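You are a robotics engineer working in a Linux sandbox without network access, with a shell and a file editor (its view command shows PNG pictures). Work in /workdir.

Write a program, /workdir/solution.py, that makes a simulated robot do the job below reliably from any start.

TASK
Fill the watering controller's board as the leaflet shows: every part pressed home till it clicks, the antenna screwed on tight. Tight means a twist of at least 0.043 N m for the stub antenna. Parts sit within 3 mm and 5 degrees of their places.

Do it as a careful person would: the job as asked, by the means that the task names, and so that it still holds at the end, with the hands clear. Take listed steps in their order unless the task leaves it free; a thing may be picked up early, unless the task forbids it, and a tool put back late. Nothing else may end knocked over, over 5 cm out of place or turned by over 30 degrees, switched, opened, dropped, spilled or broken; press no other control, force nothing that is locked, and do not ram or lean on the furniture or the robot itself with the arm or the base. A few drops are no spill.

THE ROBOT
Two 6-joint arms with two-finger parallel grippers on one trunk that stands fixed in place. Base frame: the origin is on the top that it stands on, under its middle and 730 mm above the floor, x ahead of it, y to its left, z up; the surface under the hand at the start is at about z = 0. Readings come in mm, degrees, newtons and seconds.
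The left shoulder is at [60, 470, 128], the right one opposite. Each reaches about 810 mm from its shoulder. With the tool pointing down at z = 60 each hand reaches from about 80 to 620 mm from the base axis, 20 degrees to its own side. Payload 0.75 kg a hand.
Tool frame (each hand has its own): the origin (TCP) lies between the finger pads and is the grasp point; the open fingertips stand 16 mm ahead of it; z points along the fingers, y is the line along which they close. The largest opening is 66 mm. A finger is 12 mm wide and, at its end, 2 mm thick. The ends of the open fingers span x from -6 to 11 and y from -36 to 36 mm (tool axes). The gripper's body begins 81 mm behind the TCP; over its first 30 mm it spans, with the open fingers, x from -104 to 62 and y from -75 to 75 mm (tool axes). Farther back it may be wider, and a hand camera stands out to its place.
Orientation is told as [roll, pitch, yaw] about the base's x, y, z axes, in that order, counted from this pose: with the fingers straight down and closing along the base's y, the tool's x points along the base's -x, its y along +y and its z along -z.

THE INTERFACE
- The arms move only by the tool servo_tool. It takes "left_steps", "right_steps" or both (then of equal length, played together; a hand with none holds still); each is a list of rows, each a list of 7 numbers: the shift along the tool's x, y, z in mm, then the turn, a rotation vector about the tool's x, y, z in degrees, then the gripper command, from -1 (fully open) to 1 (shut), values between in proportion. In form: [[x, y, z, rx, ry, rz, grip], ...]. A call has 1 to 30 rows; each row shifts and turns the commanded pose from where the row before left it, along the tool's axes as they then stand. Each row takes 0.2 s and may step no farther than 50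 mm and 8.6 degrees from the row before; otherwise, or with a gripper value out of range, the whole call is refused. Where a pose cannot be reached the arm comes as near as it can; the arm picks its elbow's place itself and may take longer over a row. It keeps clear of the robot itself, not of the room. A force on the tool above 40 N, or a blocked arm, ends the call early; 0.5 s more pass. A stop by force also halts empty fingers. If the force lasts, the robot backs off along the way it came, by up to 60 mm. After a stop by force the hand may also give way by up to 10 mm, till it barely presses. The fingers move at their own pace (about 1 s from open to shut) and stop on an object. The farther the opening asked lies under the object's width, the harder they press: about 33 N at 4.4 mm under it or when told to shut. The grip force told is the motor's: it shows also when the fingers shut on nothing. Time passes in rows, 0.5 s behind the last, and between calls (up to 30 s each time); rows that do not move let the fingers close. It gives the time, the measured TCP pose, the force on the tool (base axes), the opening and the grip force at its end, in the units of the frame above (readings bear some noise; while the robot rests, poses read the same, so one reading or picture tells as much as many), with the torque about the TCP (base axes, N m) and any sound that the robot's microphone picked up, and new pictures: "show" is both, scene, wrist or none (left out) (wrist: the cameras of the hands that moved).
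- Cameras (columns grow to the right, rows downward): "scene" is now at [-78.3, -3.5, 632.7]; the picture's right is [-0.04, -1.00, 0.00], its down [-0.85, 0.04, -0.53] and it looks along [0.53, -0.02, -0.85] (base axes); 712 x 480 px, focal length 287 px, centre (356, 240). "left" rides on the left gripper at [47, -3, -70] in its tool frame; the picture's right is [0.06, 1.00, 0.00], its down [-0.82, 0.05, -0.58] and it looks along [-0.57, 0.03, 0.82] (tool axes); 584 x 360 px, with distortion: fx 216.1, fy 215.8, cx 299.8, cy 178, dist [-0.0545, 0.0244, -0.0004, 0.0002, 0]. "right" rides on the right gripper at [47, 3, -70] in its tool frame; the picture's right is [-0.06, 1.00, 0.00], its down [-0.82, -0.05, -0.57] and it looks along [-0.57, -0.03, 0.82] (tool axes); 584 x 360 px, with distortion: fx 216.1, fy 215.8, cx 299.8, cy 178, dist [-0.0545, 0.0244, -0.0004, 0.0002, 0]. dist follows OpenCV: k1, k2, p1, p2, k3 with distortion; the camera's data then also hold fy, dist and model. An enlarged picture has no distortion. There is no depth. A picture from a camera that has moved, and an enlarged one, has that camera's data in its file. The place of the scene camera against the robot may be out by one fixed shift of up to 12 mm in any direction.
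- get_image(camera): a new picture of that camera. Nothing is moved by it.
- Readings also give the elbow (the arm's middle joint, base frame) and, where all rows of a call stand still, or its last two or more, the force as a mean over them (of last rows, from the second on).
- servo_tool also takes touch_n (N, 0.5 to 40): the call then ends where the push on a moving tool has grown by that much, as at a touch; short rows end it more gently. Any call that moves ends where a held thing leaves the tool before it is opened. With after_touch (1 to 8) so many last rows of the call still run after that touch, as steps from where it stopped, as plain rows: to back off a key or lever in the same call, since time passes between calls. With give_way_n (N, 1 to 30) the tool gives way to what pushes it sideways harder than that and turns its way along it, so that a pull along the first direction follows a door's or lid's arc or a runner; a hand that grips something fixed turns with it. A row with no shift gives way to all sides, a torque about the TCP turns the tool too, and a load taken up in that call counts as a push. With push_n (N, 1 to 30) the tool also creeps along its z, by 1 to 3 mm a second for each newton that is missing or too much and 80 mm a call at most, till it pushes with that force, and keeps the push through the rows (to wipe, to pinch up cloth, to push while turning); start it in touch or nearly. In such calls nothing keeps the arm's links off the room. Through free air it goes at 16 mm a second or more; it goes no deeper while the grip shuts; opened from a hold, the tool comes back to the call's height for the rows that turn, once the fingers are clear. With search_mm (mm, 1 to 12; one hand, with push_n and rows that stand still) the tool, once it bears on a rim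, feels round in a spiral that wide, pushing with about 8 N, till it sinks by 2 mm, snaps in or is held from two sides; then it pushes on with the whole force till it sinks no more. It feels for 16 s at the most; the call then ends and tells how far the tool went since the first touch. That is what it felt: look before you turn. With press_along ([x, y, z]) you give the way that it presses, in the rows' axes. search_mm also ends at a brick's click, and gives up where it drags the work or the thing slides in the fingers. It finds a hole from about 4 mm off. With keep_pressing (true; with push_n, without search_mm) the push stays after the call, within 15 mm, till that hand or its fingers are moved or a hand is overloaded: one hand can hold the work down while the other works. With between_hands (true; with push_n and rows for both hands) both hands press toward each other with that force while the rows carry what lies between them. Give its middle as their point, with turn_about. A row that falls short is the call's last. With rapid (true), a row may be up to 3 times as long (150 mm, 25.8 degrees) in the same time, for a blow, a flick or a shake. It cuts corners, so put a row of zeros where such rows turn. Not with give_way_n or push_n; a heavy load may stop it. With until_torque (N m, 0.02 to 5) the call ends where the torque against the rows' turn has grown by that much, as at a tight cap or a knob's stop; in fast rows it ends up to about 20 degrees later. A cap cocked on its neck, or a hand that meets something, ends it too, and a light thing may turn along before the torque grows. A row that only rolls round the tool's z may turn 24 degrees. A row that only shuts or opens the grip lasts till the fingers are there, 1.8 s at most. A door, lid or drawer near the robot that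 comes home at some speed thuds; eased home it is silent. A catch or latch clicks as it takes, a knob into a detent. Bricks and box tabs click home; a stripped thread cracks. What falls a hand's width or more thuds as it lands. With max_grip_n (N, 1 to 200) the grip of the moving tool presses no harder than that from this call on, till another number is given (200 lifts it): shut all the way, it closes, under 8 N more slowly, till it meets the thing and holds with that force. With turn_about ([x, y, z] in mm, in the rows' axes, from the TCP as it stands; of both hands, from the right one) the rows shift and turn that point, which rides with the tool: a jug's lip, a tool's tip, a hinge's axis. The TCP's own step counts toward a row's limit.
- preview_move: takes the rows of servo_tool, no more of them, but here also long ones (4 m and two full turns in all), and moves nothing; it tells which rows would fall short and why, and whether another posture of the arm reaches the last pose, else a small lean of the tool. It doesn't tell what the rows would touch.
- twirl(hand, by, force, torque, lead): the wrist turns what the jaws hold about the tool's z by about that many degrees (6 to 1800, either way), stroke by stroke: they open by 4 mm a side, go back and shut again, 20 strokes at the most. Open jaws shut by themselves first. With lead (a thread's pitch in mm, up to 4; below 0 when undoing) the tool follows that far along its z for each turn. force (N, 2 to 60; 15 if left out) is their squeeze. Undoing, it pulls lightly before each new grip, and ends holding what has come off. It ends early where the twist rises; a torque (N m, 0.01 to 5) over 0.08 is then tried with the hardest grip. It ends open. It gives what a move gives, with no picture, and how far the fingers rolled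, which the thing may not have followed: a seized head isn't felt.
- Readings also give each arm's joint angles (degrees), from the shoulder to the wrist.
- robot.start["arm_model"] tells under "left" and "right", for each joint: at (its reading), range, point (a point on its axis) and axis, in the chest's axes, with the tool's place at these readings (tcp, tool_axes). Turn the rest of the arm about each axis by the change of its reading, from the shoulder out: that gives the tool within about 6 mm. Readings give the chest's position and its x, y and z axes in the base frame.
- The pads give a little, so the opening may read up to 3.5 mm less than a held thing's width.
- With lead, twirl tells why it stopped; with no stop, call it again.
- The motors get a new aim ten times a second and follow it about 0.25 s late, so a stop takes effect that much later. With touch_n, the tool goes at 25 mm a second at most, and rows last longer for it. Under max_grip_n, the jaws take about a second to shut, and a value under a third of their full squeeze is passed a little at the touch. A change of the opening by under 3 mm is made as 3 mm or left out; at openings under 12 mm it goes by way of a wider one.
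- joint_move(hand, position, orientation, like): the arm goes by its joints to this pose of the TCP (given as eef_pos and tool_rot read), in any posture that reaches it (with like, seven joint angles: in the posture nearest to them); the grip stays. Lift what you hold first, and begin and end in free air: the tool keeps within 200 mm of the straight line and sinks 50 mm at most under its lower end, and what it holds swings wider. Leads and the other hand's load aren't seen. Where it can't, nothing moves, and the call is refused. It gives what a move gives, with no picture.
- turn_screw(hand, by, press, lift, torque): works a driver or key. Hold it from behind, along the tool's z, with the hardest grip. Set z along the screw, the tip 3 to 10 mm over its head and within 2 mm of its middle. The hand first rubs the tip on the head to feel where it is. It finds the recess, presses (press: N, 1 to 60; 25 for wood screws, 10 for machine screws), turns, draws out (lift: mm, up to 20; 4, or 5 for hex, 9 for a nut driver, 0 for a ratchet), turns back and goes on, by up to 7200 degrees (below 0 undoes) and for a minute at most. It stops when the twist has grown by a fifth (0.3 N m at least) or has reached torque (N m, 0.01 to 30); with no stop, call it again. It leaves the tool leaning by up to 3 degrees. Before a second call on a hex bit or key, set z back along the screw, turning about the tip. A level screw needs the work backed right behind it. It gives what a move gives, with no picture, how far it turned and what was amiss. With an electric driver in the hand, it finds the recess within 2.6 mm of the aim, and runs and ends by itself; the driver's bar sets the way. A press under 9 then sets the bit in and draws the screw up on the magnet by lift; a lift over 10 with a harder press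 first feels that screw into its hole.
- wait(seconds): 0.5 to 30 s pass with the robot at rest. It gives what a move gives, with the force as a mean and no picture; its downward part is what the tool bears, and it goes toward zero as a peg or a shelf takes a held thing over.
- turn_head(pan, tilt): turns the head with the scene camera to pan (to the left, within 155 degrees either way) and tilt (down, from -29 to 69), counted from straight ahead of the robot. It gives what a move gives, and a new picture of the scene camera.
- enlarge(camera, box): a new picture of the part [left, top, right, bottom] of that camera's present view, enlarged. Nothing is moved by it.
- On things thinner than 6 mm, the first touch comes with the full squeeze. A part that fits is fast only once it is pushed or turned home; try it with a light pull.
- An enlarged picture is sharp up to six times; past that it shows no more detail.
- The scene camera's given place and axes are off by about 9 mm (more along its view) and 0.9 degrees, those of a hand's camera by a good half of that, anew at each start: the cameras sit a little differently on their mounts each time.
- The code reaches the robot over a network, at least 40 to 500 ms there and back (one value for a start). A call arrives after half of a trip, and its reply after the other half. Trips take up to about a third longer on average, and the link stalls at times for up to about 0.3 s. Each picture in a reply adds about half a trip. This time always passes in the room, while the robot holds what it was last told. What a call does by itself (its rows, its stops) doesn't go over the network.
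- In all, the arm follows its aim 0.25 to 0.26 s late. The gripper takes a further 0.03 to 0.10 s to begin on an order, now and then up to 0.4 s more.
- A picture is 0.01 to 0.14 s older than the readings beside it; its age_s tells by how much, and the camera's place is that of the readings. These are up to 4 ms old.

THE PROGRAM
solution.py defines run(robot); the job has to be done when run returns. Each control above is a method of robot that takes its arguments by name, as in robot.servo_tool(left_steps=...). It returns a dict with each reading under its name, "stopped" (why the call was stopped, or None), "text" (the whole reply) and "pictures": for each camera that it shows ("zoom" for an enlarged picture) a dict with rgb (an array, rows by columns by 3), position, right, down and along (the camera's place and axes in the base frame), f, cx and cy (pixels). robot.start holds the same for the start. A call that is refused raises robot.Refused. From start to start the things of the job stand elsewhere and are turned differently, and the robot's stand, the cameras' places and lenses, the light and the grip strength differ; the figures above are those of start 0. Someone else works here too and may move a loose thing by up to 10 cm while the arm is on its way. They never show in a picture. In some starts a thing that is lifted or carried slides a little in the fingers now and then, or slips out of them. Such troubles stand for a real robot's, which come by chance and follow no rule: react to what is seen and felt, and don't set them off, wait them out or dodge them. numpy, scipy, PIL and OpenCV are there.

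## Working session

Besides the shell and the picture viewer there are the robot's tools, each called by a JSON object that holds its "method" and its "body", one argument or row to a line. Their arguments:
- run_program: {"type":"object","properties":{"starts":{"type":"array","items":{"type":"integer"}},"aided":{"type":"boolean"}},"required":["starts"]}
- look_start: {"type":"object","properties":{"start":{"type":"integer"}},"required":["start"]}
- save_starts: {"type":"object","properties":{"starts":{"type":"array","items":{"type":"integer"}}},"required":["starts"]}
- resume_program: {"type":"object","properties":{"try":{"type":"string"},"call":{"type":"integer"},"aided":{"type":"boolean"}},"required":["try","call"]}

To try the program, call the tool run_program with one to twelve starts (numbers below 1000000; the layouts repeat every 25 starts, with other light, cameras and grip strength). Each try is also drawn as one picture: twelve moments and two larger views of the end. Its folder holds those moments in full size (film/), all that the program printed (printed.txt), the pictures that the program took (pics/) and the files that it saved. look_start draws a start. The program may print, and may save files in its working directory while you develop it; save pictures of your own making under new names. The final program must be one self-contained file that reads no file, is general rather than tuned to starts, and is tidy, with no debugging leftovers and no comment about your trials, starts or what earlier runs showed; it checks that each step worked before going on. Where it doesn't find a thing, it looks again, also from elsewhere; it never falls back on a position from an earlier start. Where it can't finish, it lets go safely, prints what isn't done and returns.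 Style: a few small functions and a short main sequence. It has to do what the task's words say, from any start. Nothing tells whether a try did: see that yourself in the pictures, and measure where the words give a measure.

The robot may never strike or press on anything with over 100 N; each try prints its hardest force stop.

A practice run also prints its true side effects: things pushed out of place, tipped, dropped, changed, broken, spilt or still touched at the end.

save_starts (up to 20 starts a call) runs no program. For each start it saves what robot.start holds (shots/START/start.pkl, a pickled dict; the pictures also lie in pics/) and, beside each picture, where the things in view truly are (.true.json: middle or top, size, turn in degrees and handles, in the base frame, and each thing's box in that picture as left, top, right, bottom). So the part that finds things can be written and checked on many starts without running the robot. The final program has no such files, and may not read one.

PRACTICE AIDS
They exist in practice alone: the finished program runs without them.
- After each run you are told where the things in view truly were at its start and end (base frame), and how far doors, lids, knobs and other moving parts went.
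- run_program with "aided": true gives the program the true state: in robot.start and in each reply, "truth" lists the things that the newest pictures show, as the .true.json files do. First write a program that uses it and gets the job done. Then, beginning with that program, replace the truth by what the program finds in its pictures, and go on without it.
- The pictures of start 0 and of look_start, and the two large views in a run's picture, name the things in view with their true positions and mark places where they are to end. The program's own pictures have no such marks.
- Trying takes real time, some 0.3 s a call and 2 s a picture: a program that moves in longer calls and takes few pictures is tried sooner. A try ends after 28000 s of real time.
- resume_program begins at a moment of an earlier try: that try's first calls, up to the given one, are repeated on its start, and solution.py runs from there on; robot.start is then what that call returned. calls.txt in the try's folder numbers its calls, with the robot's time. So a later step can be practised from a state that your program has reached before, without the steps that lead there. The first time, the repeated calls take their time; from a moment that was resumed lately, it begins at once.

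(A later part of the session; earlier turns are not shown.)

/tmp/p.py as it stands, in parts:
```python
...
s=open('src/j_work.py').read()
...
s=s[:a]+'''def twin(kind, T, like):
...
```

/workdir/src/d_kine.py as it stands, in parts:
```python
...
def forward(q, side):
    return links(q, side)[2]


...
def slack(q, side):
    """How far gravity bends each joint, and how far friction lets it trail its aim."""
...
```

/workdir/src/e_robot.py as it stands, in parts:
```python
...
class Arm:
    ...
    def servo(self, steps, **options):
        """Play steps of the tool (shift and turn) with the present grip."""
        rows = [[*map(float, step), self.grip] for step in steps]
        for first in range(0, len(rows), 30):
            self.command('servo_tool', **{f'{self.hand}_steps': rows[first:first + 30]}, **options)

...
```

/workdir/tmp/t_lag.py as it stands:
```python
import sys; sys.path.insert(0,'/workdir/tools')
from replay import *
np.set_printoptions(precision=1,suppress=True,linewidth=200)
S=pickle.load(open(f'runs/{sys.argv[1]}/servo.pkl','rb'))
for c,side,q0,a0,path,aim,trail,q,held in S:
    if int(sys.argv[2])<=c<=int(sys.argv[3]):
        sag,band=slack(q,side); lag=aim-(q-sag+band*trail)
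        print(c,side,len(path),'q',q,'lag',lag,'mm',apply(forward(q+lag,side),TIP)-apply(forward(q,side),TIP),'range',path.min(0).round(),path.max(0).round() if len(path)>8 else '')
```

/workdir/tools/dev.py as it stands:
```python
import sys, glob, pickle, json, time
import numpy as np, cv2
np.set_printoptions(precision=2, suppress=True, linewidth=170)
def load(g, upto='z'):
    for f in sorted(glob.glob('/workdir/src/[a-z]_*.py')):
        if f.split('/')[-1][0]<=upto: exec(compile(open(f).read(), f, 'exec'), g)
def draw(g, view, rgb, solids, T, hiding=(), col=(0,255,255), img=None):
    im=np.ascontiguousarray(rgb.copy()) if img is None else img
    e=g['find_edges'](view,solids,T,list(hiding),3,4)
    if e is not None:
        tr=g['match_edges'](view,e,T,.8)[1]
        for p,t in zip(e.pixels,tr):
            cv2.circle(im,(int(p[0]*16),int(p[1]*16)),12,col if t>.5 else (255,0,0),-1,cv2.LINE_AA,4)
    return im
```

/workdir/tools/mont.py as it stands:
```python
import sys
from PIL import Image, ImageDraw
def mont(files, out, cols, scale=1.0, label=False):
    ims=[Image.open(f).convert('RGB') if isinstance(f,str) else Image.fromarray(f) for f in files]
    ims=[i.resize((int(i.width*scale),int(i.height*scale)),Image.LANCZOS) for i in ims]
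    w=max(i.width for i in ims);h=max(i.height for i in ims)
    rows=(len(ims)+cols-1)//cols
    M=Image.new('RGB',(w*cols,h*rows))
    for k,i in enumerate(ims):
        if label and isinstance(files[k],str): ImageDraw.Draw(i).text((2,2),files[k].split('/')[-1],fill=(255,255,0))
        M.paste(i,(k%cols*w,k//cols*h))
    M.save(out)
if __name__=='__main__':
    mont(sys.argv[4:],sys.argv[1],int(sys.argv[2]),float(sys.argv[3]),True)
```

{"method": "run_program", "body": {
  "starts": [59,70,51,54,56,61,64,66,69,71,73,77]
}}

```text
start 59: the program ran to its end; ended at 1184 s after 605 calls; force stops 0; side effects: none; picture: runs/025_start59/film.png
truly, at the start (base frame, mm): carrier board middle [328.0, -65.0, 26.0], turned -90.0 degrees; valve relay middle [354.0, 127.0, 23.0], turned -95.0 degrees; terminal block middle [369.0, -241.0, 17.0], turned 15.0 degrees; valve relay middle [335.0, 379.0, 12.0], turned 67.0 degrees; terminal block middle [463.0, -17.0, 17.0], turned 126.0 degrees; valve relay middle [291.0, 163.0, 23.0], turned -96.0 degrees; terminal block middle [510.0, -66.0, 17.0], turned 146.0 degrees; valve relay middle [446.0, 150.0, 23.0], turned 103.0 degrees; terminal block middle [503.0, -11.0, 17.0], turned -151.0 degrees; power module middle [491.0, -273.0, 23.0], turned -172.0 degrees; wireless board middle [316.0, -332.0, 20.0], turned -93.0 degrees; main controller middle [171.0, 39.0, 9.0], turned -107.0 degrees; timer board middle [196.0, 338.0, 10.0], turned -28.0 degrees; soil sensor board middle [236.0, 190.0, 21.0], turned -5.0 degrees; display module middle [167.0, -51.0, 8.0], turned -138.0 degrees; alarm buzzer middle [158.0, -291.0, 10.0], turned -30.0 degrees
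truly, at the end (base frame, mm): carrier board middle [328.0, -64.0, 26.0], turned -90.0 degrees; valve relay middle [354.0, -84.0, 36.0], turned -90.0 degrees; terminal block middle [400.0, -84.0, 34.0], turned 90.0 degrees; valve relay middle [354.0, 48.0, 36.0], turned -90.0 degrees; terminal block middle [400.0, 4.0, 34.0], turned 90.0 degrees; valve relay middle [354.0, 4.0, 36.0], turned -90.0 degrees; terminal block middle [400.0, -40.0, 34.0], turned 90.0 degrees; valve relay middle [354.0, -40.0, 36.0], turned -90.0 degrees; terminal block middle [400.0, 48.0, 34.0], turned 90.0 degrees; power module middle [354.0, -128.0, 35.0], turned -90.0 degrees; wireless board middle [352.0, -172.0, 33.0], turned -90.0 degrees; main controller middle [282.0, 44.0, 33.0], turned -90.0 degrees; timer board middle [278.0, -4.0, 33.0], turned -90.0 degrees; soil sensor board middle [278.0, -47.0, 33.0], turned -90.0 degrees; display module middle [278.0, -100.0, 32.0], turned -90.0 degrees; alarm buzzer middle [301.0, -168.0, 34.0], turned -89.0 degrees
seated 19 real 2735 []

start 70: the program ran to its end; ended at 1032 s after 581 calls; force stops 0; side effects: none; picture: runs/025_start70/film.png
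truly, at the start (base frame, mm): carrier board middle [325.0, -61.0, 26.0], turned -90.0 degrees; valve relay middle [474.0, -27.0, 23.0], turned -135.0 degrees; terminal block middle [383.0, 117.0, 17.0], turned -167.0 degrees; valve relay middle [220.0, 324.0, 23.0], turned 21.0 degrees; terminal block middle [485.0, 156.0, 17.0], turned 38.0 degrees; valve relay middle [181.0, 186.0, 13.0], turned -86.0 degrees; terminal block middle [503.0, -245.0, 17.0], turned 27.0 degrees; valve relay middle [501.0, 79.0, 23.0], turned -51.0 degrees; terminal block middle [438.0, 117.0, 17.0], turned -34.0 degrees; power module middle [313.0, -253.0, 23.0], turned -102.0 degrees; wireless board middle [189.0, -233.0, 10.0], turned 3.0 degrees; main controller middle [264.0, 133.0, 20.0], turned -89.0 degrees; timer board middle [268.0, 250.0, 20.0], turned -58.0 degrees; soil sensor board middle [331.0, 334.0, 21.0], turned -115.0 degrees; display module middle [178.0, -375.0, 8.0], turned -69.0 degrees; alarm buzzer middle [191.0, -303.0, 10.0], turned 74.0 degrees
truly, at the end (base frame, mm): carrier board middle [325.0, -61.0, 26.0], turned -90.0 degrees; valve relay middle [351.0, -81.0, 36.0], turned -90.0 degrees; terminal block middle [397.0, -37.0, 34.0], turned 90.0 degrees; valve relay middle [350.0, 51.0, 36.0], turned -90.0 degrees; terminal block middle [396.0, 51.0, 34.0], turned 90.0 degrees; valve relay middle [350.0, 7.0, 36.0], turned -90.0 degrees; terminal block middle [397.0, -81.0, 34.0], turned 90.0 degrees; valve relay middle [351.0, -37.0, 36.0], turned -90.0 degrees; terminal block middle [396.0, 7.0, 34.0], turned 90.0 degrees; power module middle [351.0, -125.0, 35.0], turned -89.0 degrees; wireless board middle [350.0, -169.0, 33.0], turned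 -89.0 degrees; main controller middle [278.0, 46.0, 33.0], turned -90.0 degrees; timer board middle [274.0, -2.0, 33.0], turned -90.0 degrees; soil sensor board middle [275.0, -45.0, 33.0], turned -90.0 degrees; display module middle [275.0, -98.0, 32.0], turned -90.0 degrees; alarm buzzer middle [299.0, -165.0, 34.0], turned -90.0 degrees
seated 19 real 2438 ['276:relay:the relay is not where it was seen']

start 51: the program ran to its end; ended at 1014 s after 564 calls; force stops 0; side effects: none; picture: runs/025_start51/film.png
truly, at the start (base frame, mm): carrier board middle [279.0, -15.0, 26.0], turned -90.0 degrees; valve relay middle [339.0, 161.0, 23.0], turned -100.0 degrees; terminal block middle [420.0, -196.0, 17.0], turned 123.0 degrees; valve relay middle [291.0, 233.0, 23.0], turned 128.0 degrees; terminal block middle [466.0, -5.0, 17.0], turned 16.0 degrees; valve relay middle [302.0, 328.0, 23.0], turned 145.0 degrees; terminal block middle [411.0, -85.0, 17.0], turned -114.0 degrees; valve relay middle [433.0, 145.0, 23.0], turned -133.0 degrees; terminal block middle [452.0, -125.0, 17.0], turned -139.0 degrees; power module middle [462.0, -218.0, 23.0], turned 5.0 degrees; wireless board middle [131.0, -24.0, 9.0], turned -139.0 degrees; main controller middle [127.0, 159.0, 10.0], turned 123.0 degrees; timer board middle [189.0, 380.0, 20.0], turned 93.0 degrees; soil sensor board middle [180.0, 267.0, 21.0], turned -32.0 degrees; display module middle [116.0, -168.0, 8.0], turned -169.0 degrees; alarm buzzer middle [246.0, -207.0, 21.0], turned 96.0 degrees
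truly, at the end (base frame, mm): carrier board middle [277.0, -16.0, 26.0], turned -90.0 degrees; valve relay middle [303.0, 8.0, 36.0], turned -90.0 degrees; terminal block middle [349.0, -36.0, 34.0], turned 89.0 degrees; valve relay middle [304.0, 52.0, 36.0], turned -91.0 degrees; terminal block middle [350.0, 96.0, 34.0], turned 90.0 degrees; valve relay middle [304.0, 96.0, 36.0], turned -90.0 degrees; terminal block middle [350.0, 52.0, 34.0], turned 90.0 degrees; valve relay middle [303.0, -36.0, 36.0], turned -90.0 degrees; terminal block middle [349.0, 8.0, 34.0], turned 90.0 degrees; power module middle [302.0, -80.0, 35.0], turned -91.0 degrees; wireless board middle [300.0, -124.0, 33.0], turned -91.0 degrees; main controller middle [232.0, 93.0, 33.0], turned -90.0 degrees; timer board middle [227.0, 45.0, 33.0], turned -91.0 degrees; soil sensor board middle [227.0, 2.0, 33.0], turned -91.0 degrees; display module middle [227.0, -51.0, 32.0], turned -90.0 degrees; alarm buzzer middle [249.0, -119.0, 34.0], turned -91.0 degrees
seated 19 real 2389 []

start 54: the program ran to its end; ended at 1043 s after 581 calls; force stops 0; side effects: none; picture: runs/025_start54/film.png
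truly, at the start (base frame, mm): carrier board middle [279.0, -15.0, 26.0], turned -90.0 degrees; valve relay middle [456.0, 137.0, 23.0], turned 174.0 degrees; terminal block middle [446.0, -27.0, 17.0], turned -170.0 degrees; valve relay middle [218.0, 211.0, 23.0], turned 135.0 degrees; terminal block middle [468.0, 17.0, 17.0], turned 178.0 degrees; valve relay middle [135.0, 252.0, 12.0], turned 17.0 degrees; terminal block middle [424.0, 16.0, 17.0], turned -130.0 degrees; valve relay middle [401.0, 170.0, 23.0], turned 154.0 degrees; terminal block middle [398.0, -232.0, 17.0], turned -19.0 degrees; power module middle [450.0, -116.0, 23.0], turned 147.0 degrees; wireless board middle [132.0, -304.0, 10.0], turned 78.0 degrees; main controller middle [121.0, 145.0, 9.0], turned -128.0 degrees; timer board middle [284.0, 372.0, 20.0], turned -28.0 degrees; soil sensor board middle [205.0, 342.0, 21.0], turned 170.0 degrees; display module middle [229.0, -241.0, 19.0], turned 82.0 degrees; alarm buzzer middle [288.0, -344.0, 21.0], turned -107.0 degrees
truly, at the end (base frame, mm): carrier board middle [279.0, -15.0, 26.0], turned -90.0 degrees; valve relay middle [305.0, -35.0, 36.0], turned -90.0 degrees; terminal block middle [351.0, 9.0, 34.0], turned 90.0 degrees; valve relay middle [305.0, 53.0, 36.0], turned -90.0 degrees; terminal block middle [351.0, 97.0, 34.0], turned 90.0 degrees; valve relay middle [305.0, 97.0, 36.0], turned -90.0 degrees; terminal block middle [351.0, 53.0, 34.0], turned 90.0 degrees; valve relay middle [305.0, 9.0, 36.0], turned -90.0 degrees; terminal block middle [351.0, -35.0, 34.0], turned 90.0 degrees; power module middle [305.0, -79.0, 35.0], turned -90.0 degrees; wireless board middle [303.0, -123.0, 33.0], turned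 -90.0 degrees; main controller middle [233.0, 93.0, 33.0], turned -90.0 degrees; timer board middle [229.0, 45.0, 33.0], turned -90.0 degrees; soil sensor board middle [229.0, 2.0, 33.0], turned -90.0 degrees; display module middle [229.0, -51.0, 32.0], turned -90.0 degrees; alarm buzzer middle [252.0, -119.0, 34.0], turned -90.0 degrees
seated 19 real 2665 []

start 56: the program ran to its end; ended at 1159 s after 614 calls; force stops 0; side effects: none; picture: runs/025_start56/film.png
truly, at the start (base frame, mm): carrier board middle [329.0, -15.0, 26.0], turned -90.0 degrees; valve relay middle [353.0, 177.0, 23.0], turned -95.0 degrees; terminal block middle [508.0, 135.0, 17.0], turned 93.0 degrees; valve relay middle [197.0, 362.0, 18.0], turned 109.0 degrees; terminal block middle [516.0, 193.0, 17.0], turned 23.0 degrees; valve relay middle [267.0, 241.0, 23.0], turned 52.0 degrees; terminal block middle [473.0, -132.0, 17.0], turned 128.0 degrees; valve relay middle [458.0, 198.0, 23.0], turned 53.0 degrees; terminal block middle [471.0, 47.0, 17.0], turned -163.0 degrees; power module middle [334.0, -210.0, 23.0], turned -88.0 degrees; wireless board middle [344.0, -343.0, 20.0], turned 170.0 degrees; main controller middle [268.0, 180.0, 20.0], turned -89.0 degrees; timer board middle [196.0, 271.0, 15.0], turned -86.0 degrees; soil sensor board middle [347.0, 374.0, 21.0], turned -90.0 degrees; display module middle [240.0, -335.0, 19.0], turned 86.0 degrees; alarm buzzer middle [312.0, -278.0, 21.0], turned 175.0 degrees
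truly, at the end (base frame, mm): carrier board middle [328.0, -15.0, 26.0], turned -90.0 degrees; valve relay middle [354.0, -35.0, 36.0], turned -91.0 degrees; terminal block middle [400.0, 53.0, 34.0], turned 90.0 degrees; valve relay middle [355.0, 97.0, 36.0], turned -90.0 degrees; terminal block middle [401.0, 97.0, 34.0], turned 90.0 degrees; valve relay middle [354.0, 53.0, 36.0], turned -90.0 degrees; terminal block middle [400.0, -35.0, 34.0], turned 90.0 degrees; valve relay middle [354.0, 9.0, 36.0], turned -90.0 degrees; terminal block middle [400.0, 9.0, 34.0], turned 90.0 degrees; power module middle [354.0, -79.0, 35.0], turned -90.0 degrees; wireless board middle [352.0, -123.0, 33.0], turned -90.0 degrees; main controller middle [283.0, 93.0, 33.0], turned -90.0 degrees; timer board middle [278.0, 45.0, 33.0], turned -90.0 degrees; soil sensor board middle [278.0, 2.0, 33.0], turned -90.0 degrees; display module middle [278.0, -51.0, 32.0], turned -90.0 degrees; alarm buzzer middle [301.0, -119.0, 34.0], turned -90.0 degrees
seated 19 real 2552 []

start 61: the program ran to its end; ended at 1229 s after 600 calls; force stops 0; side effects: none; picture: runs/025_start61/film.png
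truly, at the start (base frame, mm): carrier board middle [279.0, -15.0, 26.0], turned -90.0 degrees; valve relay middle [303.0, 177.0, 23.0], turned -95.0 degrees; terminal block middle [464.0, -73.0, 17.0], turned -36.0 degrees; valve relay middle [212.0, 322.0, 23.0], turned -173.0 degrees; terminal block middle [420.0, -113.0, 17.0], turned 29.0 degrees; valve relay middle [302.0, 348.0, 23.0], turned 113.0 degrees; terminal block middle [465.0, 129.0, 17.0], turned 16.0 degrees; valve relay middle [381.0, 177.0, 23.0], turned -87.0 degrees; terminal block middle [337.0, -197.0, 17.0], turned -135.0 degrees; power module middle [284.0, -210.0, 23.0], turned -88.0 degrees; wireless board middle [119.0, 4.0, 9.0], turned 68.0 degrees; main controller middle [122.0, 151.0, 9.0], turned -129.0 degrees; timer board middle [227.0, 187.0, 20.0], turned -85.0 degrees; soil sensor board middle [152.0, 355.0, 15.0], turned -38.0 degrees; display module middle [119.0, -137.0, 8.0], turned 50.0 degrees; alarm buzzer middle [280.0, -315.0, 21.0], turned -112.0 degrees
truly, at the end (base frame, mm): carrier board middle [277.0, -16.0, 26.0], turned -91.0 degrees; valve relay middle [304.0, 51.0, 36.0], turned -91.0 degrees; terminal block middle [350.0, 51.0, 34.0], turned 89.0 degrees; valve relay middle [302.0, -37.0, 36.0], turned -91.0 degrees; terminal block middle [349.0, 7.0, 34.0], turned 89.0 degrees; valve relay middle [304.0, 95.0, 36.0], turned -91.0 degrees; terminal block middle [350.0, 95.0, 34.0], turned 89.0 degrees; valve relay middle [303.0, 7.0, 36.0], turned -91.0 degrees; terminal block middle [348.0, -37.0, 34.0], turned 89.0 degrees; power module middle [302.0, -81.0, 35.0], turned -91.0 degrees; wireless board middle [299.0, -125.0, 33.0], turned -91.0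 degrees; main controller middle [232.0, 92.0, 33.0], turned -91.0 degrees; timer board middle [228.0, 44.0, 33.0], turned -90.0 degrees; soil sensor board middle [227.0, 1.0, 33.0], turned -91.0 degrees; display module middle [226.0, -52.0, 32.0], turned -91.0 degrees; alarm buzzer middle [248.0, -120.0, 34.0], turned -90.0 degrees
seated 19 real 2712 ['257:relay:the relay is not where it was seen']

start 64: the program ran to its end; ended at 1090 s after 666 calls; force stops 0; side effects: none; picture: runs/025_start64/film.png
truly, at the start (base frame, mm): carrier board middle [328.0, -65.0, 26.0], turned -90.0 degrees; valve relay middle [497.0, 121.0, 23.0], turned -87.0 degrees; terminal block middle [451.0, -9.0, 17.0], turned 1.0 degrees; valve relay middle [329.0, 331.0, 18.0], turned 162.0 degrees; terminal block middle [509.0, -16.0, 17.0], turned 55.0 degrees; valve relay middle [301.0, 249.0, 23.0], turned -73.0 degrees; terminal block middle [424.0, 116.0, 17.0], turned 38.0 degrees; valve relay middle [468.0, 64.0, 23.0], turned -127.0 degrees; terminal block middle [378.0, -255.0, 17.0], turned 178.0 degrees; power module middle [313.0, -269.0, 23.0], turned -63.0 degrees; wireless board middle [312.0, -368.0, 20.0], turned -177.0 degrees; main controller middle [164.0, 112.0, 9.0], turned -20.0 degrees; timer board middle [159.0, 248.0, 9.0], turned -180.0 degrees; soil sensor board middle [186.0, 328.0, 10.0], turned -99.0 degrees; display module middle [168.0, -279.0, 8.0], turned -147.0 degrees; alarm buzzer middle [168.0, -146.0, 10.0], turned -99.0 degrees
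truly, at the end (base frame, mm): carrier board middle [328.0, -65.0, 26.0], turned -90.0 degrees; valve relay middle [354.0, -41.0, 36.0], turned -90.0 degrees; terminal block middle [400.0, 47.0, 34.0], turned 89.0 degrees; valve relay middle [354.0, 47.0, 36.0], turned -90.0 degrees; terminal block middle [400.0, 3.0, 34.0], turned 90.0 degrees; valve relay middle [354.0, 3.0, 36.0], turned -90.0 degrees; terminal block middle [400.0, -85.0, 34.0], turned 90.0 degrees; valve relay middle [354.0, -85.0, 36.0], turned -91.0 degrees; terminal block middle [400.0, -41.0, 34.0], turned 90.0 degrees; power module middle [354.0, -129.0, 35.0], turned -90.0 degrees; wireless board middle [352.0, -173.0, 33.0], turned -90.0 degrees; main controller middle [282.0, 43.0, 33.0], turned -90.0 degrees; timer board middle [278.0, -5.0, 33.0], turned -90.0 degrees; soil sensor board middle [278.0, -48.0, 33.0], turned -90.0 degrees; display module middle [278.0, -101.0, 32.0], turned -90.0 degrees; alarm buzzer middle [301.0, -169.0, 34.0], turned -90.0 degrees
Stopped, as the antenna does not come tight. Not fitted: antenna.
seated 18 real 2529 ['79:termi:the terminal block is not where it was seen', '464:main :stopped in row 13 (left hand): the held thing left the tool;']

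start 66: the program ran to its end; ended at 1195 s after 567 calls; force stops 0; side effects: none; picture: runs/025_start66/film.png
truly, at the start (base frame, mm): carrier board middle [278.0, -15.0, 26.0], turned -90.0 degrees; valve relay middle [386.0, 197.0, 23.0], turned -164.0 degrees; terminal block middle [467.0, -84.0, 17.0], turned -166.0 degrees; valve relay middle [272.0, 351.0, 23.0], turned 100.0 degrees; terminal block middle [459.0, 183.0, 17.0], turned -16.0 degrees; valve relay middle [137.0, 324.0, 13.0], turned 141.0 degrees; terminal block middle [463.0, -7.0, 17.0], turned 103.0 degrees; valve relay middle [422.0, 123.0, 23.0], turned 67.0 degrees; terminal block middle [300.0, -194.0, 17.0], turned -141.0 degrees; power module middle [443.0, -144.0, 23.0], turned 166.0 degrees; wireless board middle [132.0, -190.0, 9.0], turned 156.0 degrees; main controller middle [219.0, 180.0, 20.0], turned -89.0 degrees; timer board middle [248.0, 250.0, 20.0], turned 95.0 degrees; soil sensor board middle [210.0, 354.0, 21.0], turned 0.0 degrees; display module middle [123.0, -119.0, 8.0], turned 37.0 degrees; alarm buzzer middle [137.0, -286.0, 10.0], turned 41.0 degrees
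truly, at the end (base frame, mm): carrier board middle [278.0, -15.0, 26.0], turned -90.0 degrees; valve relay middle [304.0, 9.0, 36.0], turned -91.0 degrees; terminal block middle [350.0, 9.0, 34.0], turned 90.0 degrees; valve relay middle [304.0, 97.0, 36.0], turned -90.0 degrees; terminal block middle [350.0, 97.0, 34.0], turned 89.0 degrees; valve relay middle [304.0, 53.0, 36.0], turned -90.0 degrees; terminal block middle [350.0, 53.0, 34.0], turned 90.0 degrees; valve relay middle [304.0, -35.0, 36.0], turned -90.0 degrees; terminal block middle [350.0, -35.0, 34.0], turned 90.0 degrees; power module middle [304.0, -79.0, 35.0], turned -90.0 degrees; wireless board middle [302.0, -123.0, 33.0], turned -90.0 degrees; main controller middle [232.0, 93.0, 33.0], turned -90.0 degrees; timer board middle [228.0, 45.0, 33.0], turned -90.0 degrees; soil sensor board middle [228.0, 2.0, 33.0], turned -90.0 degrees; display module middle [228.0, -51.0, 32.0], turned -90.0 degrees; alarm buzzer middle [251.0, -119.0, 34.0], turned -90.0 degrees
seated 19 real 2689 []

start 69: the program ran to its end; ended at 1077 s after 600 calls; force stops 0; side effects: none; picture: runs/025_start69/film.png
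truly, at the start (base frame, mm): carrier board middle [279.0, -15.0, 26.0], turned -90.0 degrees; valve relay middle [263.0, 173.0, 23.0], turned 28.0 degrees; terminal block middle [313.0, 183.0, 17.0], turned -82.0 degrees; valve relay middle [303.0, 235.0, 23.0], turned -85.0 degrees; terminal block middle [413.0, -171.0, 17.0], turned 102.0 degrees; valve relay middle [112.0, 260.0, 12.0], turned 155.0 degrees; terminal block middle [403.0, 121.0, 17.0], turned 129.0 degrees; valve relay middle [379.0, 204.0, 23.0], turned 102.0 degrees; terminal block middle [362.0, -207.0, 17.0], turned -143.0 degrees; power module middle [289.0, -194.0, 23.0], turned -8.0 degrees; wireless board middle [174.0, -229.0, 20.0], turned -63.0 degrees; main controller middle [137.0, 76.0, 10.0], turned 13.0 degrees; timer board middle [231.0, 260.0, 20.0], turned -38.0 degrees; soil sensor board middle [234.0, 331.0, 21.0], turned 116.0 degrees; display module middle [122.0, -163.0, 8.0], turned -31.0 degrees; alarm buzzer middle [127.0, -38.0, 10.0], turned -66.0 degrees
truly, at the end (base frame, mm): carrier board middle [278.0, -15.0, 26.0], turned -90.0 degrees; valve relay middle [304.0, -35.0, 36.0], turned -90.0 degrees; terminal block middle [350.0, 97.0, 34.0], turned 90.0 degrees; valve relay middle [304.0, 53.0, 36.0], turned -90.0 degrees; terminal block middle [350.0, 9.0, 34.0], turned 90.0 degrees; valve relay middle [304.0, 97.0, 36.0], turned -90.0 degrees; terminal block middle [350.0, 53.0, 34.0], turned 90.0 degrees; valve relay middle [304.0, 9.0, 36.0], turned -90.0 degrees; terminal block middle [350.0, -35.0, 34.0], turned 90.0 degrees; power module middle [304.0, -79.0, 35.0], turned -90.0 degrees; wireless board middle [302.0, -123.0, 33.0], turned -90.0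 degrees; main controller middle [232.0, 93.0, 33.0], turned -90.0 degrees; timer board middle [228.0, 45.0, 33.0], turned -90.0 degrees; soil sensor board middle [228.0, 2.0, 33.0], turned -90.0 degrees; display module middle [228.0, -51.0, 32.0], turned -90.0 degrees; alarm buzzer middle [251.0, -119.0, 34.0], turned -90.0 degrees
seated 19 real 2373 []

start 71: the program ran to its end; ended at 1174 s after 578 calls; force stops 0; side effects: none; picture: runs/025_start71/film.png
truly, at the start (base frame, mm): carrier board middle [328.0, -65.0, 26.0], turned -90.0 degrees; valve relay middle [345.0, 119.0, 23.0], turned 0.0 degrees; terminal block middle [403.0, 107.0, 17.0], turned 166.0 degrees; valve relay middle [176.0, 273.0, 12.0], turned 163.0 degrees; terminal block middle [516.0, -25.0, 17.0], turned -26.0 degrees; valve relay middle [349.0, 287.0, 23.0], turned 7.0 degrees; terminal block middle [522.0, -278.0, 17.0], turned -156.0 degrees; valve relay middle [483.0, 104.0, 23.0], turned 121.0 degrees; terminal block middle [469.0, -265.0, 17.0], turned 150.0 degrees; power module middle [334.0, -260.0, 23.0], turned -88.0 degrees; wireless board middle [249.0, -255.0, 20.0], turned 64.0 degrees; main controller middle [232.0, 120.0, 20.0], turned 76.0 degrees; timer board middle [284.0, 208.0, 20.0], turned -171.0 degrees; soil sensor board middle [228.0, 211.0, 21.0], turned 16.0 degrees; display module middle [194.0, -355.0, 10.0], turned -103.0 degrees; alarm buzzer middle [180.0, -124.0, 10.0], turned 62.0 degrees
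truly, at the end (base frame, mm): carrier board middle [327.0, -66.0, 26.0], turned -90.0 degrees; valve relay middle [353.0, -42.0, 36.0], turned -90.0 degrees; terminal block middle [400.0, 45.0, 34.0], turned 90.0 degrees; valve relay middle [354.0, 2.0, 36.0], turned -91.0 degrees; terminal block middle [400.0, 1.0, 34.0], turned 90.0 degrees; valve relay middle [354.0, 46.0, 36.0], turned -90.0 degrees; terminal block middle [399.0, -87.0, 34.0], turned 89.0 degrees; valve relay middle [353.0, -86.0, 36.0], turned -90.0 degrees; terminal block middle [399.0, -43.0, 34.0], turned 90.0 degrees; power module middle [353.0, -130.0, 35.0], turned -91.0 degrees; wireless board middle [350.0, -174.0, 33.0], turned -90.0 degrees; main controller middle [282.0, 42.0, 33.0], turned -90.0 degrees; timer board middle [278.0, -5.0, 33.0], turned -90.0 degrees; soil sensor board middle [277.0, -48.0, 33.0], turned -90.0 degrees; display module middle [277.0, -101.0, 32.0], turned -91.0 degrees; alarm buzzer middle [299.0, -170.0, 34.0], turned -90.0 degrees
seated 19 real 2675 []

start 73: the program ran to its end; ended at 1478 s after 684 calls; force stops 0; side effects: none; picture: runs/025_start73/film.png
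truly, at the start (base frame, mm): carrier board middle [328.0, -65.0, 26.0], turned -90.0 degrees; valve relay middle [492.0, 88.0, 23.0], turned -149.0 degrees; terminal block middle [509.0, -22.0, 17.0], turned 32.0 degrees; valve relay middle [179.0, 203.0, 12.0], turned -145.0 degrees; terminal block middle [457.0, -286.0, 17.0], turned -139.0 degrees; valve relay middle [317.0, 339.0, 18.0], turned -132.0 degrees; terminal block middle [495.0, 11.0, 17.0], turned -123.0 degrees; valve relay middle [345.0, 128.0, 23.0], turned 136.0 degrees; terminal block middle [461.0, -110.0, 17.0], turned 40.0 degrees; power module middle [405.0, -267.0, 23.0], turned -90.0 degrees; wireless board middle [360.0, -312.0, 20.0], turned 77.0 degrees; main controller middle [191.0, 70.0, 9.0], turned -179.0 degrees; timer board middle [315.0, 236.0, 20.0], turned -62.0 degrees; soil sensor board middle [205.0, 352.0, 10.0], turned 114.0 degrees; display module middle [159.0, -84.0, 8.0], turned -120.0 degrees; alarm buzzer middle [225.0, -373.0, 21.0], turned -88.0 degrees
truly, at the end (base frame, mm): carrier board middle [327.0, -66.0, 26.0], turned -90.0 degrees; valve relay middle [353.0, -86.0, 36.0], turned -90.0 degrees; terminal block middle [399.0, 46.0, 34.0], turned 90.0 degrees; valve relay middle [353.0, 2.0, 36.0], turned -90.0 degrees; terminal block middle [399.0, -42.0, 34.0], turned 89.0 degrees; valve relay middle [353.0, 46.0, 36.0], turned -90.0 degrees; terminal block middle [399.0, -86.0, 34.0], turned 90.0 degrees; valve relay middle [353.0, -42.0, 36.0], turned -90.0 degrees; terminal block middle [399.0, 2.0, 34.0], turned 90.0 degrees; power module middle [353.0, -130.0, 35.0], turned -90.0 degrees; wireless board middle [351.0, -174.0, 33.0], turned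 -90.0 degrees; main controller middle [281.0, 42.0, 33.0], turned -90.0 degrees; timer board middle [277.0, -6.0, 33.0], turned -90.0 degrees; soil sensor board middle [277.0, -49.0, 33.0], turned -90.0 degrees; display module middle [277.0, -102.0, 32.0], turned -90.0 degrees; alarm buzzer middle [300.0, -170.0, 34.0], turned -90.0 degrees
seated 19 real 3229 ['61:termi:the terminal block is not where it was seen']

start 77: the program ran to its end; ended at 924 s after 568 calls; force stops 0; side effects: none; picture: runs/025_start77/film.png
truly, at the start (base frame, mm): carrier board middle [328.0, 35.0, 26.0], turned -90.0 degrees; valve relay middle [336.0, 244.0, 23.0], turned -31.0 degrees; terminal block middle [492.0, 27.0, 17.0], turned -118.0 degrees; valve relay middle [164.0, 362.0, 12.0], turned -152.0 degrees; terminal block middle [448.0, -15.0, 17.0], turned 88.0 degrees; valve relay middle [241.0, 319.0, 23.0], turned -8.0 degrees; terminal block middle [380.0, -170.0, 17.0], turned -1.0 degrees; valve relay middle [432.0, 227.0, 23.0], turned -87.0 degrees; terminal block middle [491.0, 217.0, 17.0], turned -73.0 degrees; power module middle [472.0, -122.0, 23.0], turned -165.0 degrees; wireless board middle [263.0, -287.0, 20.0], turned -165.0 degrees; main controller middle [179.0, 118.0, 10.0], turned -37.0 degrees; timer board middle [276.0, 422.0, 20.0], turned -5.0 degrees; soil sensor board middle [233.0, 258.0, 21.0], turned -116.0 degrees; display module middle [173.0, -157.0, 8.0], turned -151.0 degrees; alarm buzzer middle [164.0, -65.0, 10.0], turned -64.0 degrees
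truly, at the end (base frame, mm): carrier board middle [328.0, 35.0, 26.0], turned -90.0 degrees; valve relay middle [354.0, 59.0, 36.0], turned -90.0 degrees; terminal block middle [400.0, 102.0, 34.0], turned 90.0 degrees; valve relay middle [354.0, 147.0, 36.0], turned -90.0 degrees; terminal block middle [400.0, 58.0, 34.0], turned 90.0 degrees; valve relay middle [354.0, 103.0, 36.0], turned -90.0 degrees; terminal block middle [400.0, 14.0, 34.0], turned 90.0 degrees; valve relay middle [354.0, 15.0, 36.0], turned -90.0 degrees; terminal block middle [400.0, 146.0, 34.0], turned 90.0 degrees; power module middle [353.0, -29.0, 35.0], turned -91.0 degrees; wireless board middle [351.0, -73.0, 33.0], turned -90.0 degrees; main controller middle [282.0, 143.0, 33.0], turned -90.0 degrees; timer board middle [278.0, 95.0, 33.0], turned -90.0 degrees; soil sensor board middle [278.0, 52.0, 33.0], turned -90.0 degrees; display module middle [277.0, -1.0, 32.0], turned -90.0 degrees; alarm buzzer middle [300.0, -69.0, 34.0], turned -90.0 degrees
seated 19 real 2204 []
```

```bash
cd /workdir; for s in 59 70 51 54 56 61 66 69 71 73 77; do echo -n "$s: "; grep stroke runs/025_start$s/log.txt | awk '{printf "%s%s ", int($4), substr($5,1,1)}'; echo; done; sed -n '/===== antenna/,$p' runs/025_start64/log.txt | cut -c1-220 | head -70
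```

```text
59: 319F 318F 319F 155T 32T 
70: 319F 319F 319F 140T 5T 
51: 319F 319F 319F 127T 8T 
54: 311F 311F 311F 169T 4T 
56: 319F 319F 319F 129T 4T 
61: 319F 319F 319F 145T 26T 
66: 311F 311F 311F 50T 120T 18T 
69: 311F 311F 311F 147T 15T 
71: 35T 311F 311F 311F 126T 6T 
73: 319F 319F 319F 165T 16T 
77: 319F 319F 319F 109T 20T 
588 968s ===== antenna [108.  73.] [ 398.3 -373.4   47. ]
588 968s plan right 1171 12.66 lean 1.30 0.00 to [ 385.5 -162.3   31. ] 0.00 cost 0.29
590 972s sight antenna 0.83 449.70 moved [ 1.3 -1.6  0.3] 179.08 tilt 1.34 drop -10.50 #127
590 972s plan right 91 12.66 lean 1.34 0.00 to [ 385.5 -162.3   31. ] 0.00 cost 0.29
594 978s at part [-1.2 -0.5 -0.7]
595 978s gripped 11.60 12.66 [-1.5  0.  -1. ]
597 980s held 0.86 [-0.3  0.1  0.7 -0.1  0.1  0. ] gap 11.60 #128
599 985s held 0.81 [ 0.   0.   0.  -0.   0.1  0. ] gap 11.60 #129
599 985s seat 0.81 424.02 [ 0.   0.   1.1  0.4 -0.  -0. ] #130
601 986s held 0.80 [ 0.1 -0.  -0.   0.   0.1  0. ] gap 11.60 #131
601 986s seat 0.82 414.56 [-0.2 -0.1 -0.   0.  -0.1  0.1] #132
602 988s   step [ 0.4 -0.3 10.6]
603 989s   step [-1.   1.6 13.5]
604 990s   step [-0.3  0.3  3.2]
605 994s   wiggled [-0.4  0.1  2.1] [ 7.   6.5 12.5]
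605 994s peck [0. 0.] [-0.4  0.1  2.1 -0.3  0.1 -0.6] [ 7.   6.5 12.5]
614 1019s stroke 319.53 False [1.2 3.5 5.1] 11.60 0.01
620 1033s stroke 0.30 False [0.1 1.  0.2] 0.00 0.04
625 1038s stroke 0.29 False [0.7 0.7 1.3] 0.00 -0.07
630 1043s stroke 0.09 False [-0.8  0.5  2.3] 0.00 0.02
635 1048s stroke 0.12 False [ 0.7 -0.3  1. ] 0.00 0.04
640 1053s stroke 0.03 False [-0.7  1.2  4.2] 0.00 0.03
645 1059s stroke 0.33 False [ 1.6 -0.1  0.3] 0.00 0.01
650 1064s stroke 0.13 False [-0.6  1.1  2.9] 0.00 -0.01
655 1069s stroke 0.29 False [-0.   0.5  1.8] 0.00 -0.03
660 1075s stroke 0.30 False [-0.7 -1.1  0.1] 0.00 0.08
```

```bash
cd /workdir; export OMP_NUM_THREADS=1; ls runs/025_start64/film | tail -5; python tools/mont.py tmp/m.png 3 0.8 runs/025_start64/v127.jpg runs/025_start64/v128.jpg runs/025_start64/v131.jpg  runs/025_start64/v132.jpg $(ls runs/025_start64/film/* | tail -2); sed -n '/^60[0-9]\|^61[0-9]/p' runs/025_start64/calls.txt | cut -c1-250; for s in 59 70 51 54 56 61 66 69 71 73 77; do sed -n '/===== antenna/,$p' runs/025_start$s/log.txt | grep "step\|wiggled\|peck\|stroke" | awk -v s=$s 'BEGIN{printf s": "} {$1="";$2=""; sub(/ +/,""); printf "%s; ", substr($0,1,44)} END{print ""}' | cut -c1-330; done
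```

```text
07_491s.png
08_682s.png
09_835s.png
10_976s.png
11_1090s.png
600 986.1 s servo_tool
601 986.2 s enlarge
602 987.7 s servo_tool
603 988.7 s servo_tool
604 990.3 s servo_tool
605 993.9 s servo_tool
606 995.0 s servo_tool
607 996.0 s servo_tool
608 997.0 s servo_tool
609 1003.6 s servo_tool
610 1006.0 s servo_tool
611 1007.0 s servo_tool
612 1008.2 s servo_tool
613 1015.6 s servo_tool
614 1019.2 s servo_tool
615 1020.3 s servo_tool
616 1021.3 s servo_tool
617 1027.9 s servo_tool
618 1030.9 s servo_tool
619 1031.9 s servo_tool
59: step [-0.1 0.6 13.1]; step [ 0.5 -0.4 9.4]; step [0.1 0.1 2.6]; peck [0. 0.] [ 0.1 0.1 2.6 -0.3 0.6 -0. ] [-; stroke 319.37 False [ 0.9 1.5 -0.7] 11.40 0.; stroke 318.95 False [ 0.3 0.3 -0.5] 11.40 0.; stroke 319.34 False [-0.1 0.4 -1.1] 11.40 0.; stroke 155.67 True [ 0.5 0.4 -0.5] 11.40 -0.; stroke 32.00 True [-2.2 0.4 1.7]
70: step [-0.5 0.4 13.1]; step [0.1 0.9 9.1]; step [-0.5 -0.2 1.9]; peck [0. 0.] [-0.5 -0.2 1.9 -0.4 -0.1 0.3] [; stroke 319.38 False [ 0.1 -0.2 -0.8] 11.50 0; stroke 319.33 False [ 0.2 -0.3 -1.1] 11.50 0; stroke 319.46 False [ 0.3 -0.2 -1. ] 11.50 0; stroke 140.54 True [-0.7 0.3 -0.1] 11.50 -0.; stroke 5.81 True [-0.4 0.4 3.5] 
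51: step [ 0.4 0.1 13.6]; step [-0.3 -0.2 10.3]; step [ 0.1 -0.8 1.7]; peck [0. 0.] [ 0.1 -0.8 1.7 0.2 -0.3 0.1] [1; stroke 319.74 False [ 1.6 -0.6 -1.1] 11.20 -; stroke 319.41 False [ 2.7 -2.2 -2. ] 11.50 0; stroke 319.73 False [ 1. -1.6 -1.9] 11.50 0.; stroke 127.44 True [ 1.6 -1.8 -1.3] 11.50 -0; stroke 8.34 True [ 0.9 -1.3 1
54: step [ 1.5 0.2 13.5]; step [ 0.2 1.4 10.1]; step [0.9 0.8 5.8]; wiggled [-0.5 -0.2 1.7] [ 0.6 2.6 10.8]; peck [0. 0.] [-0.5 -0.2 1.7 -0.3 0.2 0.4] [ ; stroke 311.60 False [-0.1 1. -1.2] 11.50 0.0; stroke 311.68 False [ 0. 1.3 -1.6] 11.50 -0.; stroke 311.44 False [-0.3 -1.8 -0.5] 11.50 0; stroke 169.52 True [-0.2 -0.4 -0.1] 1
56: step [ 0.8 0.4 13.6]; step [ 0.3 -0. 8.6]; step [-0.3 0.5 5.7]; wiggled [ 0.2 -0.4 1.8] [3.9 4.5 5.7]; peck [0. 0.] [ 0.2 -0.4 1.8 -0.3 -0. 0. ] [3; stroke 319.61 False [ 3.3 -2.9 -4.2] 11.50 -; stroke 319.28 False [ 0.9 -1.5 -0.5] 11.50 -; stroke 319.69 False [ 0.4 -1.3 -2. ] 11.50 0; stroke 129.98 True [ 1. -1.5 -1. ] 11.5
61: step [-0.3 -0.2 13.2]; step [ 0.3 -0.8 9.6]; step [-0.5 -0.3 2.3]; peck [0. 0.] [-0.5 -0.3 2.3 -0.1 0.2 0. ] [2; stroke 319.11 False [ 0.8 -0.9 -0.1] 11.50 0; stroke 319.38 False [ 0.9 -1.8 -0.8] 11.50 0; stroke 319.26 False [ 0.4 -2.4 0.7] 11.50 0.; stroke 145.32 True [ 4.1 -4.2 -0.7] 11.50 -0; stroke 26.27 True [2.1 0.9 2.
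66: step [ 0.1 -0.2 12.7]; step [ 0.1 0.3 11.1]; step [-0.8 0.8 5.4]; wiggled [-0.3 -0.6 2.1] [-0.8 -1.8 8.2]; peck [0. 0.] [-0.3 -0.6 2.1 -0.4 0. 0. ] [-0; stroke 311.34 False [-0.5 -0.2 0.8] 11.50 0.; stroke 311.21 False [ 0.1 -0.3 0.3] 11.50 0.; stroke 311.27 False [ 1.6 -0.9 -1. ] 11.50 0; stroke 50.84 True [-0.3 -1.4 0.1] 1
69: step [ 0.4 0.4 12.6]; step [ 0.4 0.6 10.7]; step [-0.4 0.8 2.3]; peck [0. 0.] [-0.4 0.8 2.3 -0.1 -0.1 0.3] [ ; stroke 311.29 False [-0.5 -0.5 -0.1] 11.60 0; stroke 311.44 False [-0.3 -0.2 0.5] 11.60 0.; stroke 311.07 False [-0.1 -0.6 0.5] 11.60 0.; stroke 147.47 True [0.3 1.1 1. ] 11.60 -0.04; stroke 15.97 True [-1.4 0. 2.1]
71: step [-0.3 -0. 12.9]; step [ 1. -1.3 8. ]; step [-0.3 -0.4 2.1]; peck [0. 0.] [-0.3 -0.4 2.1 0. 0.1 -0.1] [4.; stroke 35.28 True [ 0.3 -1.2 -0.8] 11.10 -0.; stroke 311.04 False [-1.1 0. 3.6] 11.50 -0.0; stroke 311.23 False [0.5 0. 1.2] 11.50 -0.01; stroke 311.20 False [-0.2 -0.1 2.3] 11.50 0.; stroke 126.90 True [ 0.9 -2.3 1
73: step [ 0.1 -0.3 13.8]; step [-0.3 -0.6 11.7]; step [ 0.4 -0.8 3.6]; wiggled [ 0.5 -0.7 3.5] [-2.9 -3. 8.3]; wiggled [ 0.5 -0.5 3.1] [ 2.8 1.5 15.8]; peck [0. 0.] [ 0.5 -0.5 3.1 0.6 0. -0.9] [ 2; stroke 319.55 False [-1.3 -0.7 0.7] 11.50 0.; stroke 319.92 False [-0.1 1. 2.2] 11.50 -0.0; stroke 319.42 False [-1.1 -0.2 1.9] 11.
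77: step [ 0.6 -0.6 13.4]; step [ 0.6 -0.5 12.6]; step [0.4 0.2 1.8]; peck [0. 0.] [ 0.4 0.2 1.8 0.2 -0.1 -0.1] [5; stroke 319.85 False [-0.6 0.5 -2.4] 11.60 0.; stroke 319.71 False [-0.6 0.3 -1.7] 11.60 0.; stroke 319.88 False [-1.7 1. -2.5] 11.60 0.0; stroke 109.92 True [-0.1 0.4 -2.8] 11.40 -0.; stroke 20.43 True [-0.5 1.1 1.
```

View /workdir/tmp/m.png

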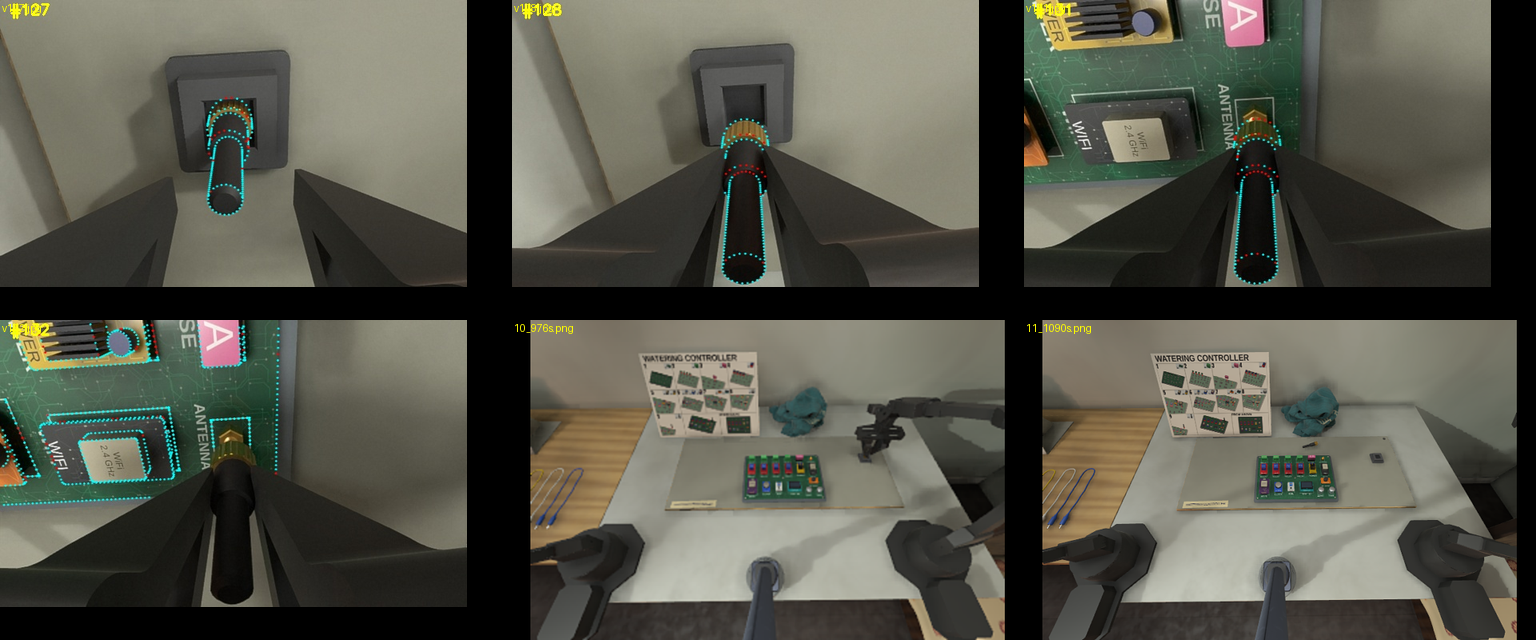

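```bash
cd /workdir; export OMP_NUM_THREADS=1; cat > tmp/t_band.py <<'E'
import sys; sys.path.insert(0,'/workdir/tools')
from replay import *
np.set_printoptions(precision=2,suppress=True,linewidth=200)
for f in sorted(glob.glob('runs/025_*/servo.pkl')):
    S=pickle.load(open(f,'rb')); out=[]
    for sd in (-1,1):
        R=[]
        for c,side,q0,a0,path,aim,trail,q,held in S:
            if side!=sd or len(path)<4: continue
            sag,band=slack(q,side); R.append((aim-(q-sag),band*trail,norm(forward(q,side)[:3,3]-forward(path[-1],side)[:3,3])))
        Y=np.array([r[0] for r in R]); X=np.array([r[1] for r in R]); k=[];o=[]
        for j in range(5):
            A=np.c_[X[:,j],np.ones(len(X))]; w=np.ones(len(X))
            for _ in range(5): s=np.linalg.lstsq(A*w[:,None],Y[:,j]*w,rcond=None)[0]; w=1/np.sqrt(1+((A@s-Y[:,j])/.1)**2)
            k.append(s[0]); o.append(s[1])
        out.append(f'{np.array(k)} off {np.array(o)[1:3]} miss {np.median([r[2] for r in R]):.1f}')
    print(f.split('/')[1][-2:],*out)
E
python tmp/t_band.py; python tmp/t_lag.py 025_start64 600 620 | cut -c1-200
```

```text
51 [0.85 1.   1.18 0.61 0.39] off [-0.03 -0.05] miss 1.8 [0.98 0.79 1.29 0.46 0.04] off [ 0.18 -0.38] miss 2.5
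54 [0.4  0.66 0.92 0.79 0.9 ] off [0.06 0.16] miss 1.4 [0.94 1.03 1.19 0.45 0.3 ] off [-0.18  0.1 ] miss 1.9
56 [0.86 0.97 0.84 0.7  0.33] off [-0.23 -0.07] miss 3.2 [0.62 0.99 1.42 0.5  0.91] off [ 0.09 -0.26] miss 2.3
59 [1.13 1.35 1.42 1.09 0.75] off [-0.17  0.05] miss 1.9 [1.12 0.98 0.85 0.35 1.19] off [-0.27  0.38] miss 2.3
61 [1.26 1.26 1.79 0.62 1.6 ] off [-0.22  0.12] miss 2.2 [0.53 0.87 1.4  0.46 0.66] off [ 0.18 -0.17] miss 1.9
64 [0.8  1.05 0.45 0.45 0.31] off [-0.06  0.18] miss 1.7 [0.97 0.87 1.28 0.76 0.93] off [0.02 0.13] miss 1.6
66 [0.45 1.23 1.53 0.57 1.05] off [ 0.02 -0.2 ] miss 1.6 [0.62 0.89 1.33 0.33 0.53] off [-0.04  0.03] miss 2.0
69 [0.24 1.19 1.24 0.56 0.34] off [-0.11  0.01] miss 1.8 [0.81 1.   1.14 0.45 0.7 ] off [-0.04 -0.09] miss 1.4
70 [0.28 0.93 1.48 0.24 0.22] off [ 0.15 -0.12] miss 2.2 [0.57 1.05 1.5  0.27 0.86] off [-0.16 -0.09] miss 2.1
71 [0.43 1.03 1.02 0.81 0.65] off [ 0.   -0.04] miss 1.2 [0.84 0.91 1.67 0.07 0.72] off [ 0.2  -0.11] miss 1.9
73 [0.71 0.93 0.73 1.35 1.34] off [-0.01  0.23] miss 2.0 [0.63 0.92 1.27 0.56 0.8 ] off [ 0.23 -0.02] miss 2.1
77 [0.5  1.14 1.12 0.78 0.29] off [ 0.13 -0.22] miss 1.4 [0.86 0.86 1.3  0.13 0.34] off [ 0.07 -0.13] miss 1.8
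600 1 2 q [ 42.5  22.9  86.4  -4.6  70.7 126.7] lag [-0.1  0.1  0.1  0.3 -0.  -0.2] mm [-0.3 -0.4 -1. ] range [ 42.  23.  86.  -5.  71. 127.] 
602 1 2 q [ 42.5  23.6  86.7  -4.5  70.5 126.7] lag [-0.1 -0.4  0.2  0.2 -0.3 -0.3] mm [-0.  -0.   1.7] range [ 42.  23.  87.  -5.  70. 127.] 
603 1 1 q [ 42.4  23.2  86.8  -4.6  69.9 126.1] lag [-0.1 -0.1  0.5  0.2 -0.2  0.2] mm [-1.4 -1.  -1.8] range [ 42.  23.  87.  -5.  70. 127.] 
604 1 4 q [ 42.4  24.   87.5  -4.5  68.9 126.7] lag [-0.  -0.1  0.7  0.1 -0.5 -0. ] mm [-1.4 -1.  -2.4] range [ 42.  23.  87.  -5.  68. 126.] 
610 1 38 q [  43.    23.5   87.9   -5.3   68.5 -160.6] lag [-0.   0.2  0.5  0.4 -0.3  0. ] mm [-2.5 -0.4 -3.9] range [  42.   24.   86.   -5.   68. -161.] [ 43.  25.  88.  -5.  69. 127.]
611 1 1 q [  43.    23.8   88.3   -4.7   68.4 -160.8] lag [ 0.  -0.   0.6  0.1 -0.5  0.3] mm [-1.3 -0.9 -2.6] range [  43.   24.   88.   -5.   68. -161.] 
614 1 40 q [ 42.5  23.5  88.   -5.3  68.6 159. ] lag [ 0.2  0.2  0.5  0.4 -0.4  0.2] mm [-3.4  1.1 -4.1] range [  42.   24.   86.   -5.   68. -152.] [ 43.  25.  89.  -5.  69. 159.]
618 1 41 q [  43.2   23.5   88.    -5.1   68.8 -160.5] lag [-0.2  0.2  0.5  0.2 -0.6 -0. ] mm [-0.4 -1.  -4.1] range [  42.   24.   86.   -5.   68. -161.] [ 43.  25.  88.  -5.  69. 151.]
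619 1 1 q [  42.9   23.9   88.3   -5.    68.1 -160.9] lag [-0.  -0.   0.5  0.2 -0.4  0.3] mm [-1.7 -0.5 -2.5] range [  43.   24.   88.   -5.   68. -161.] 
```

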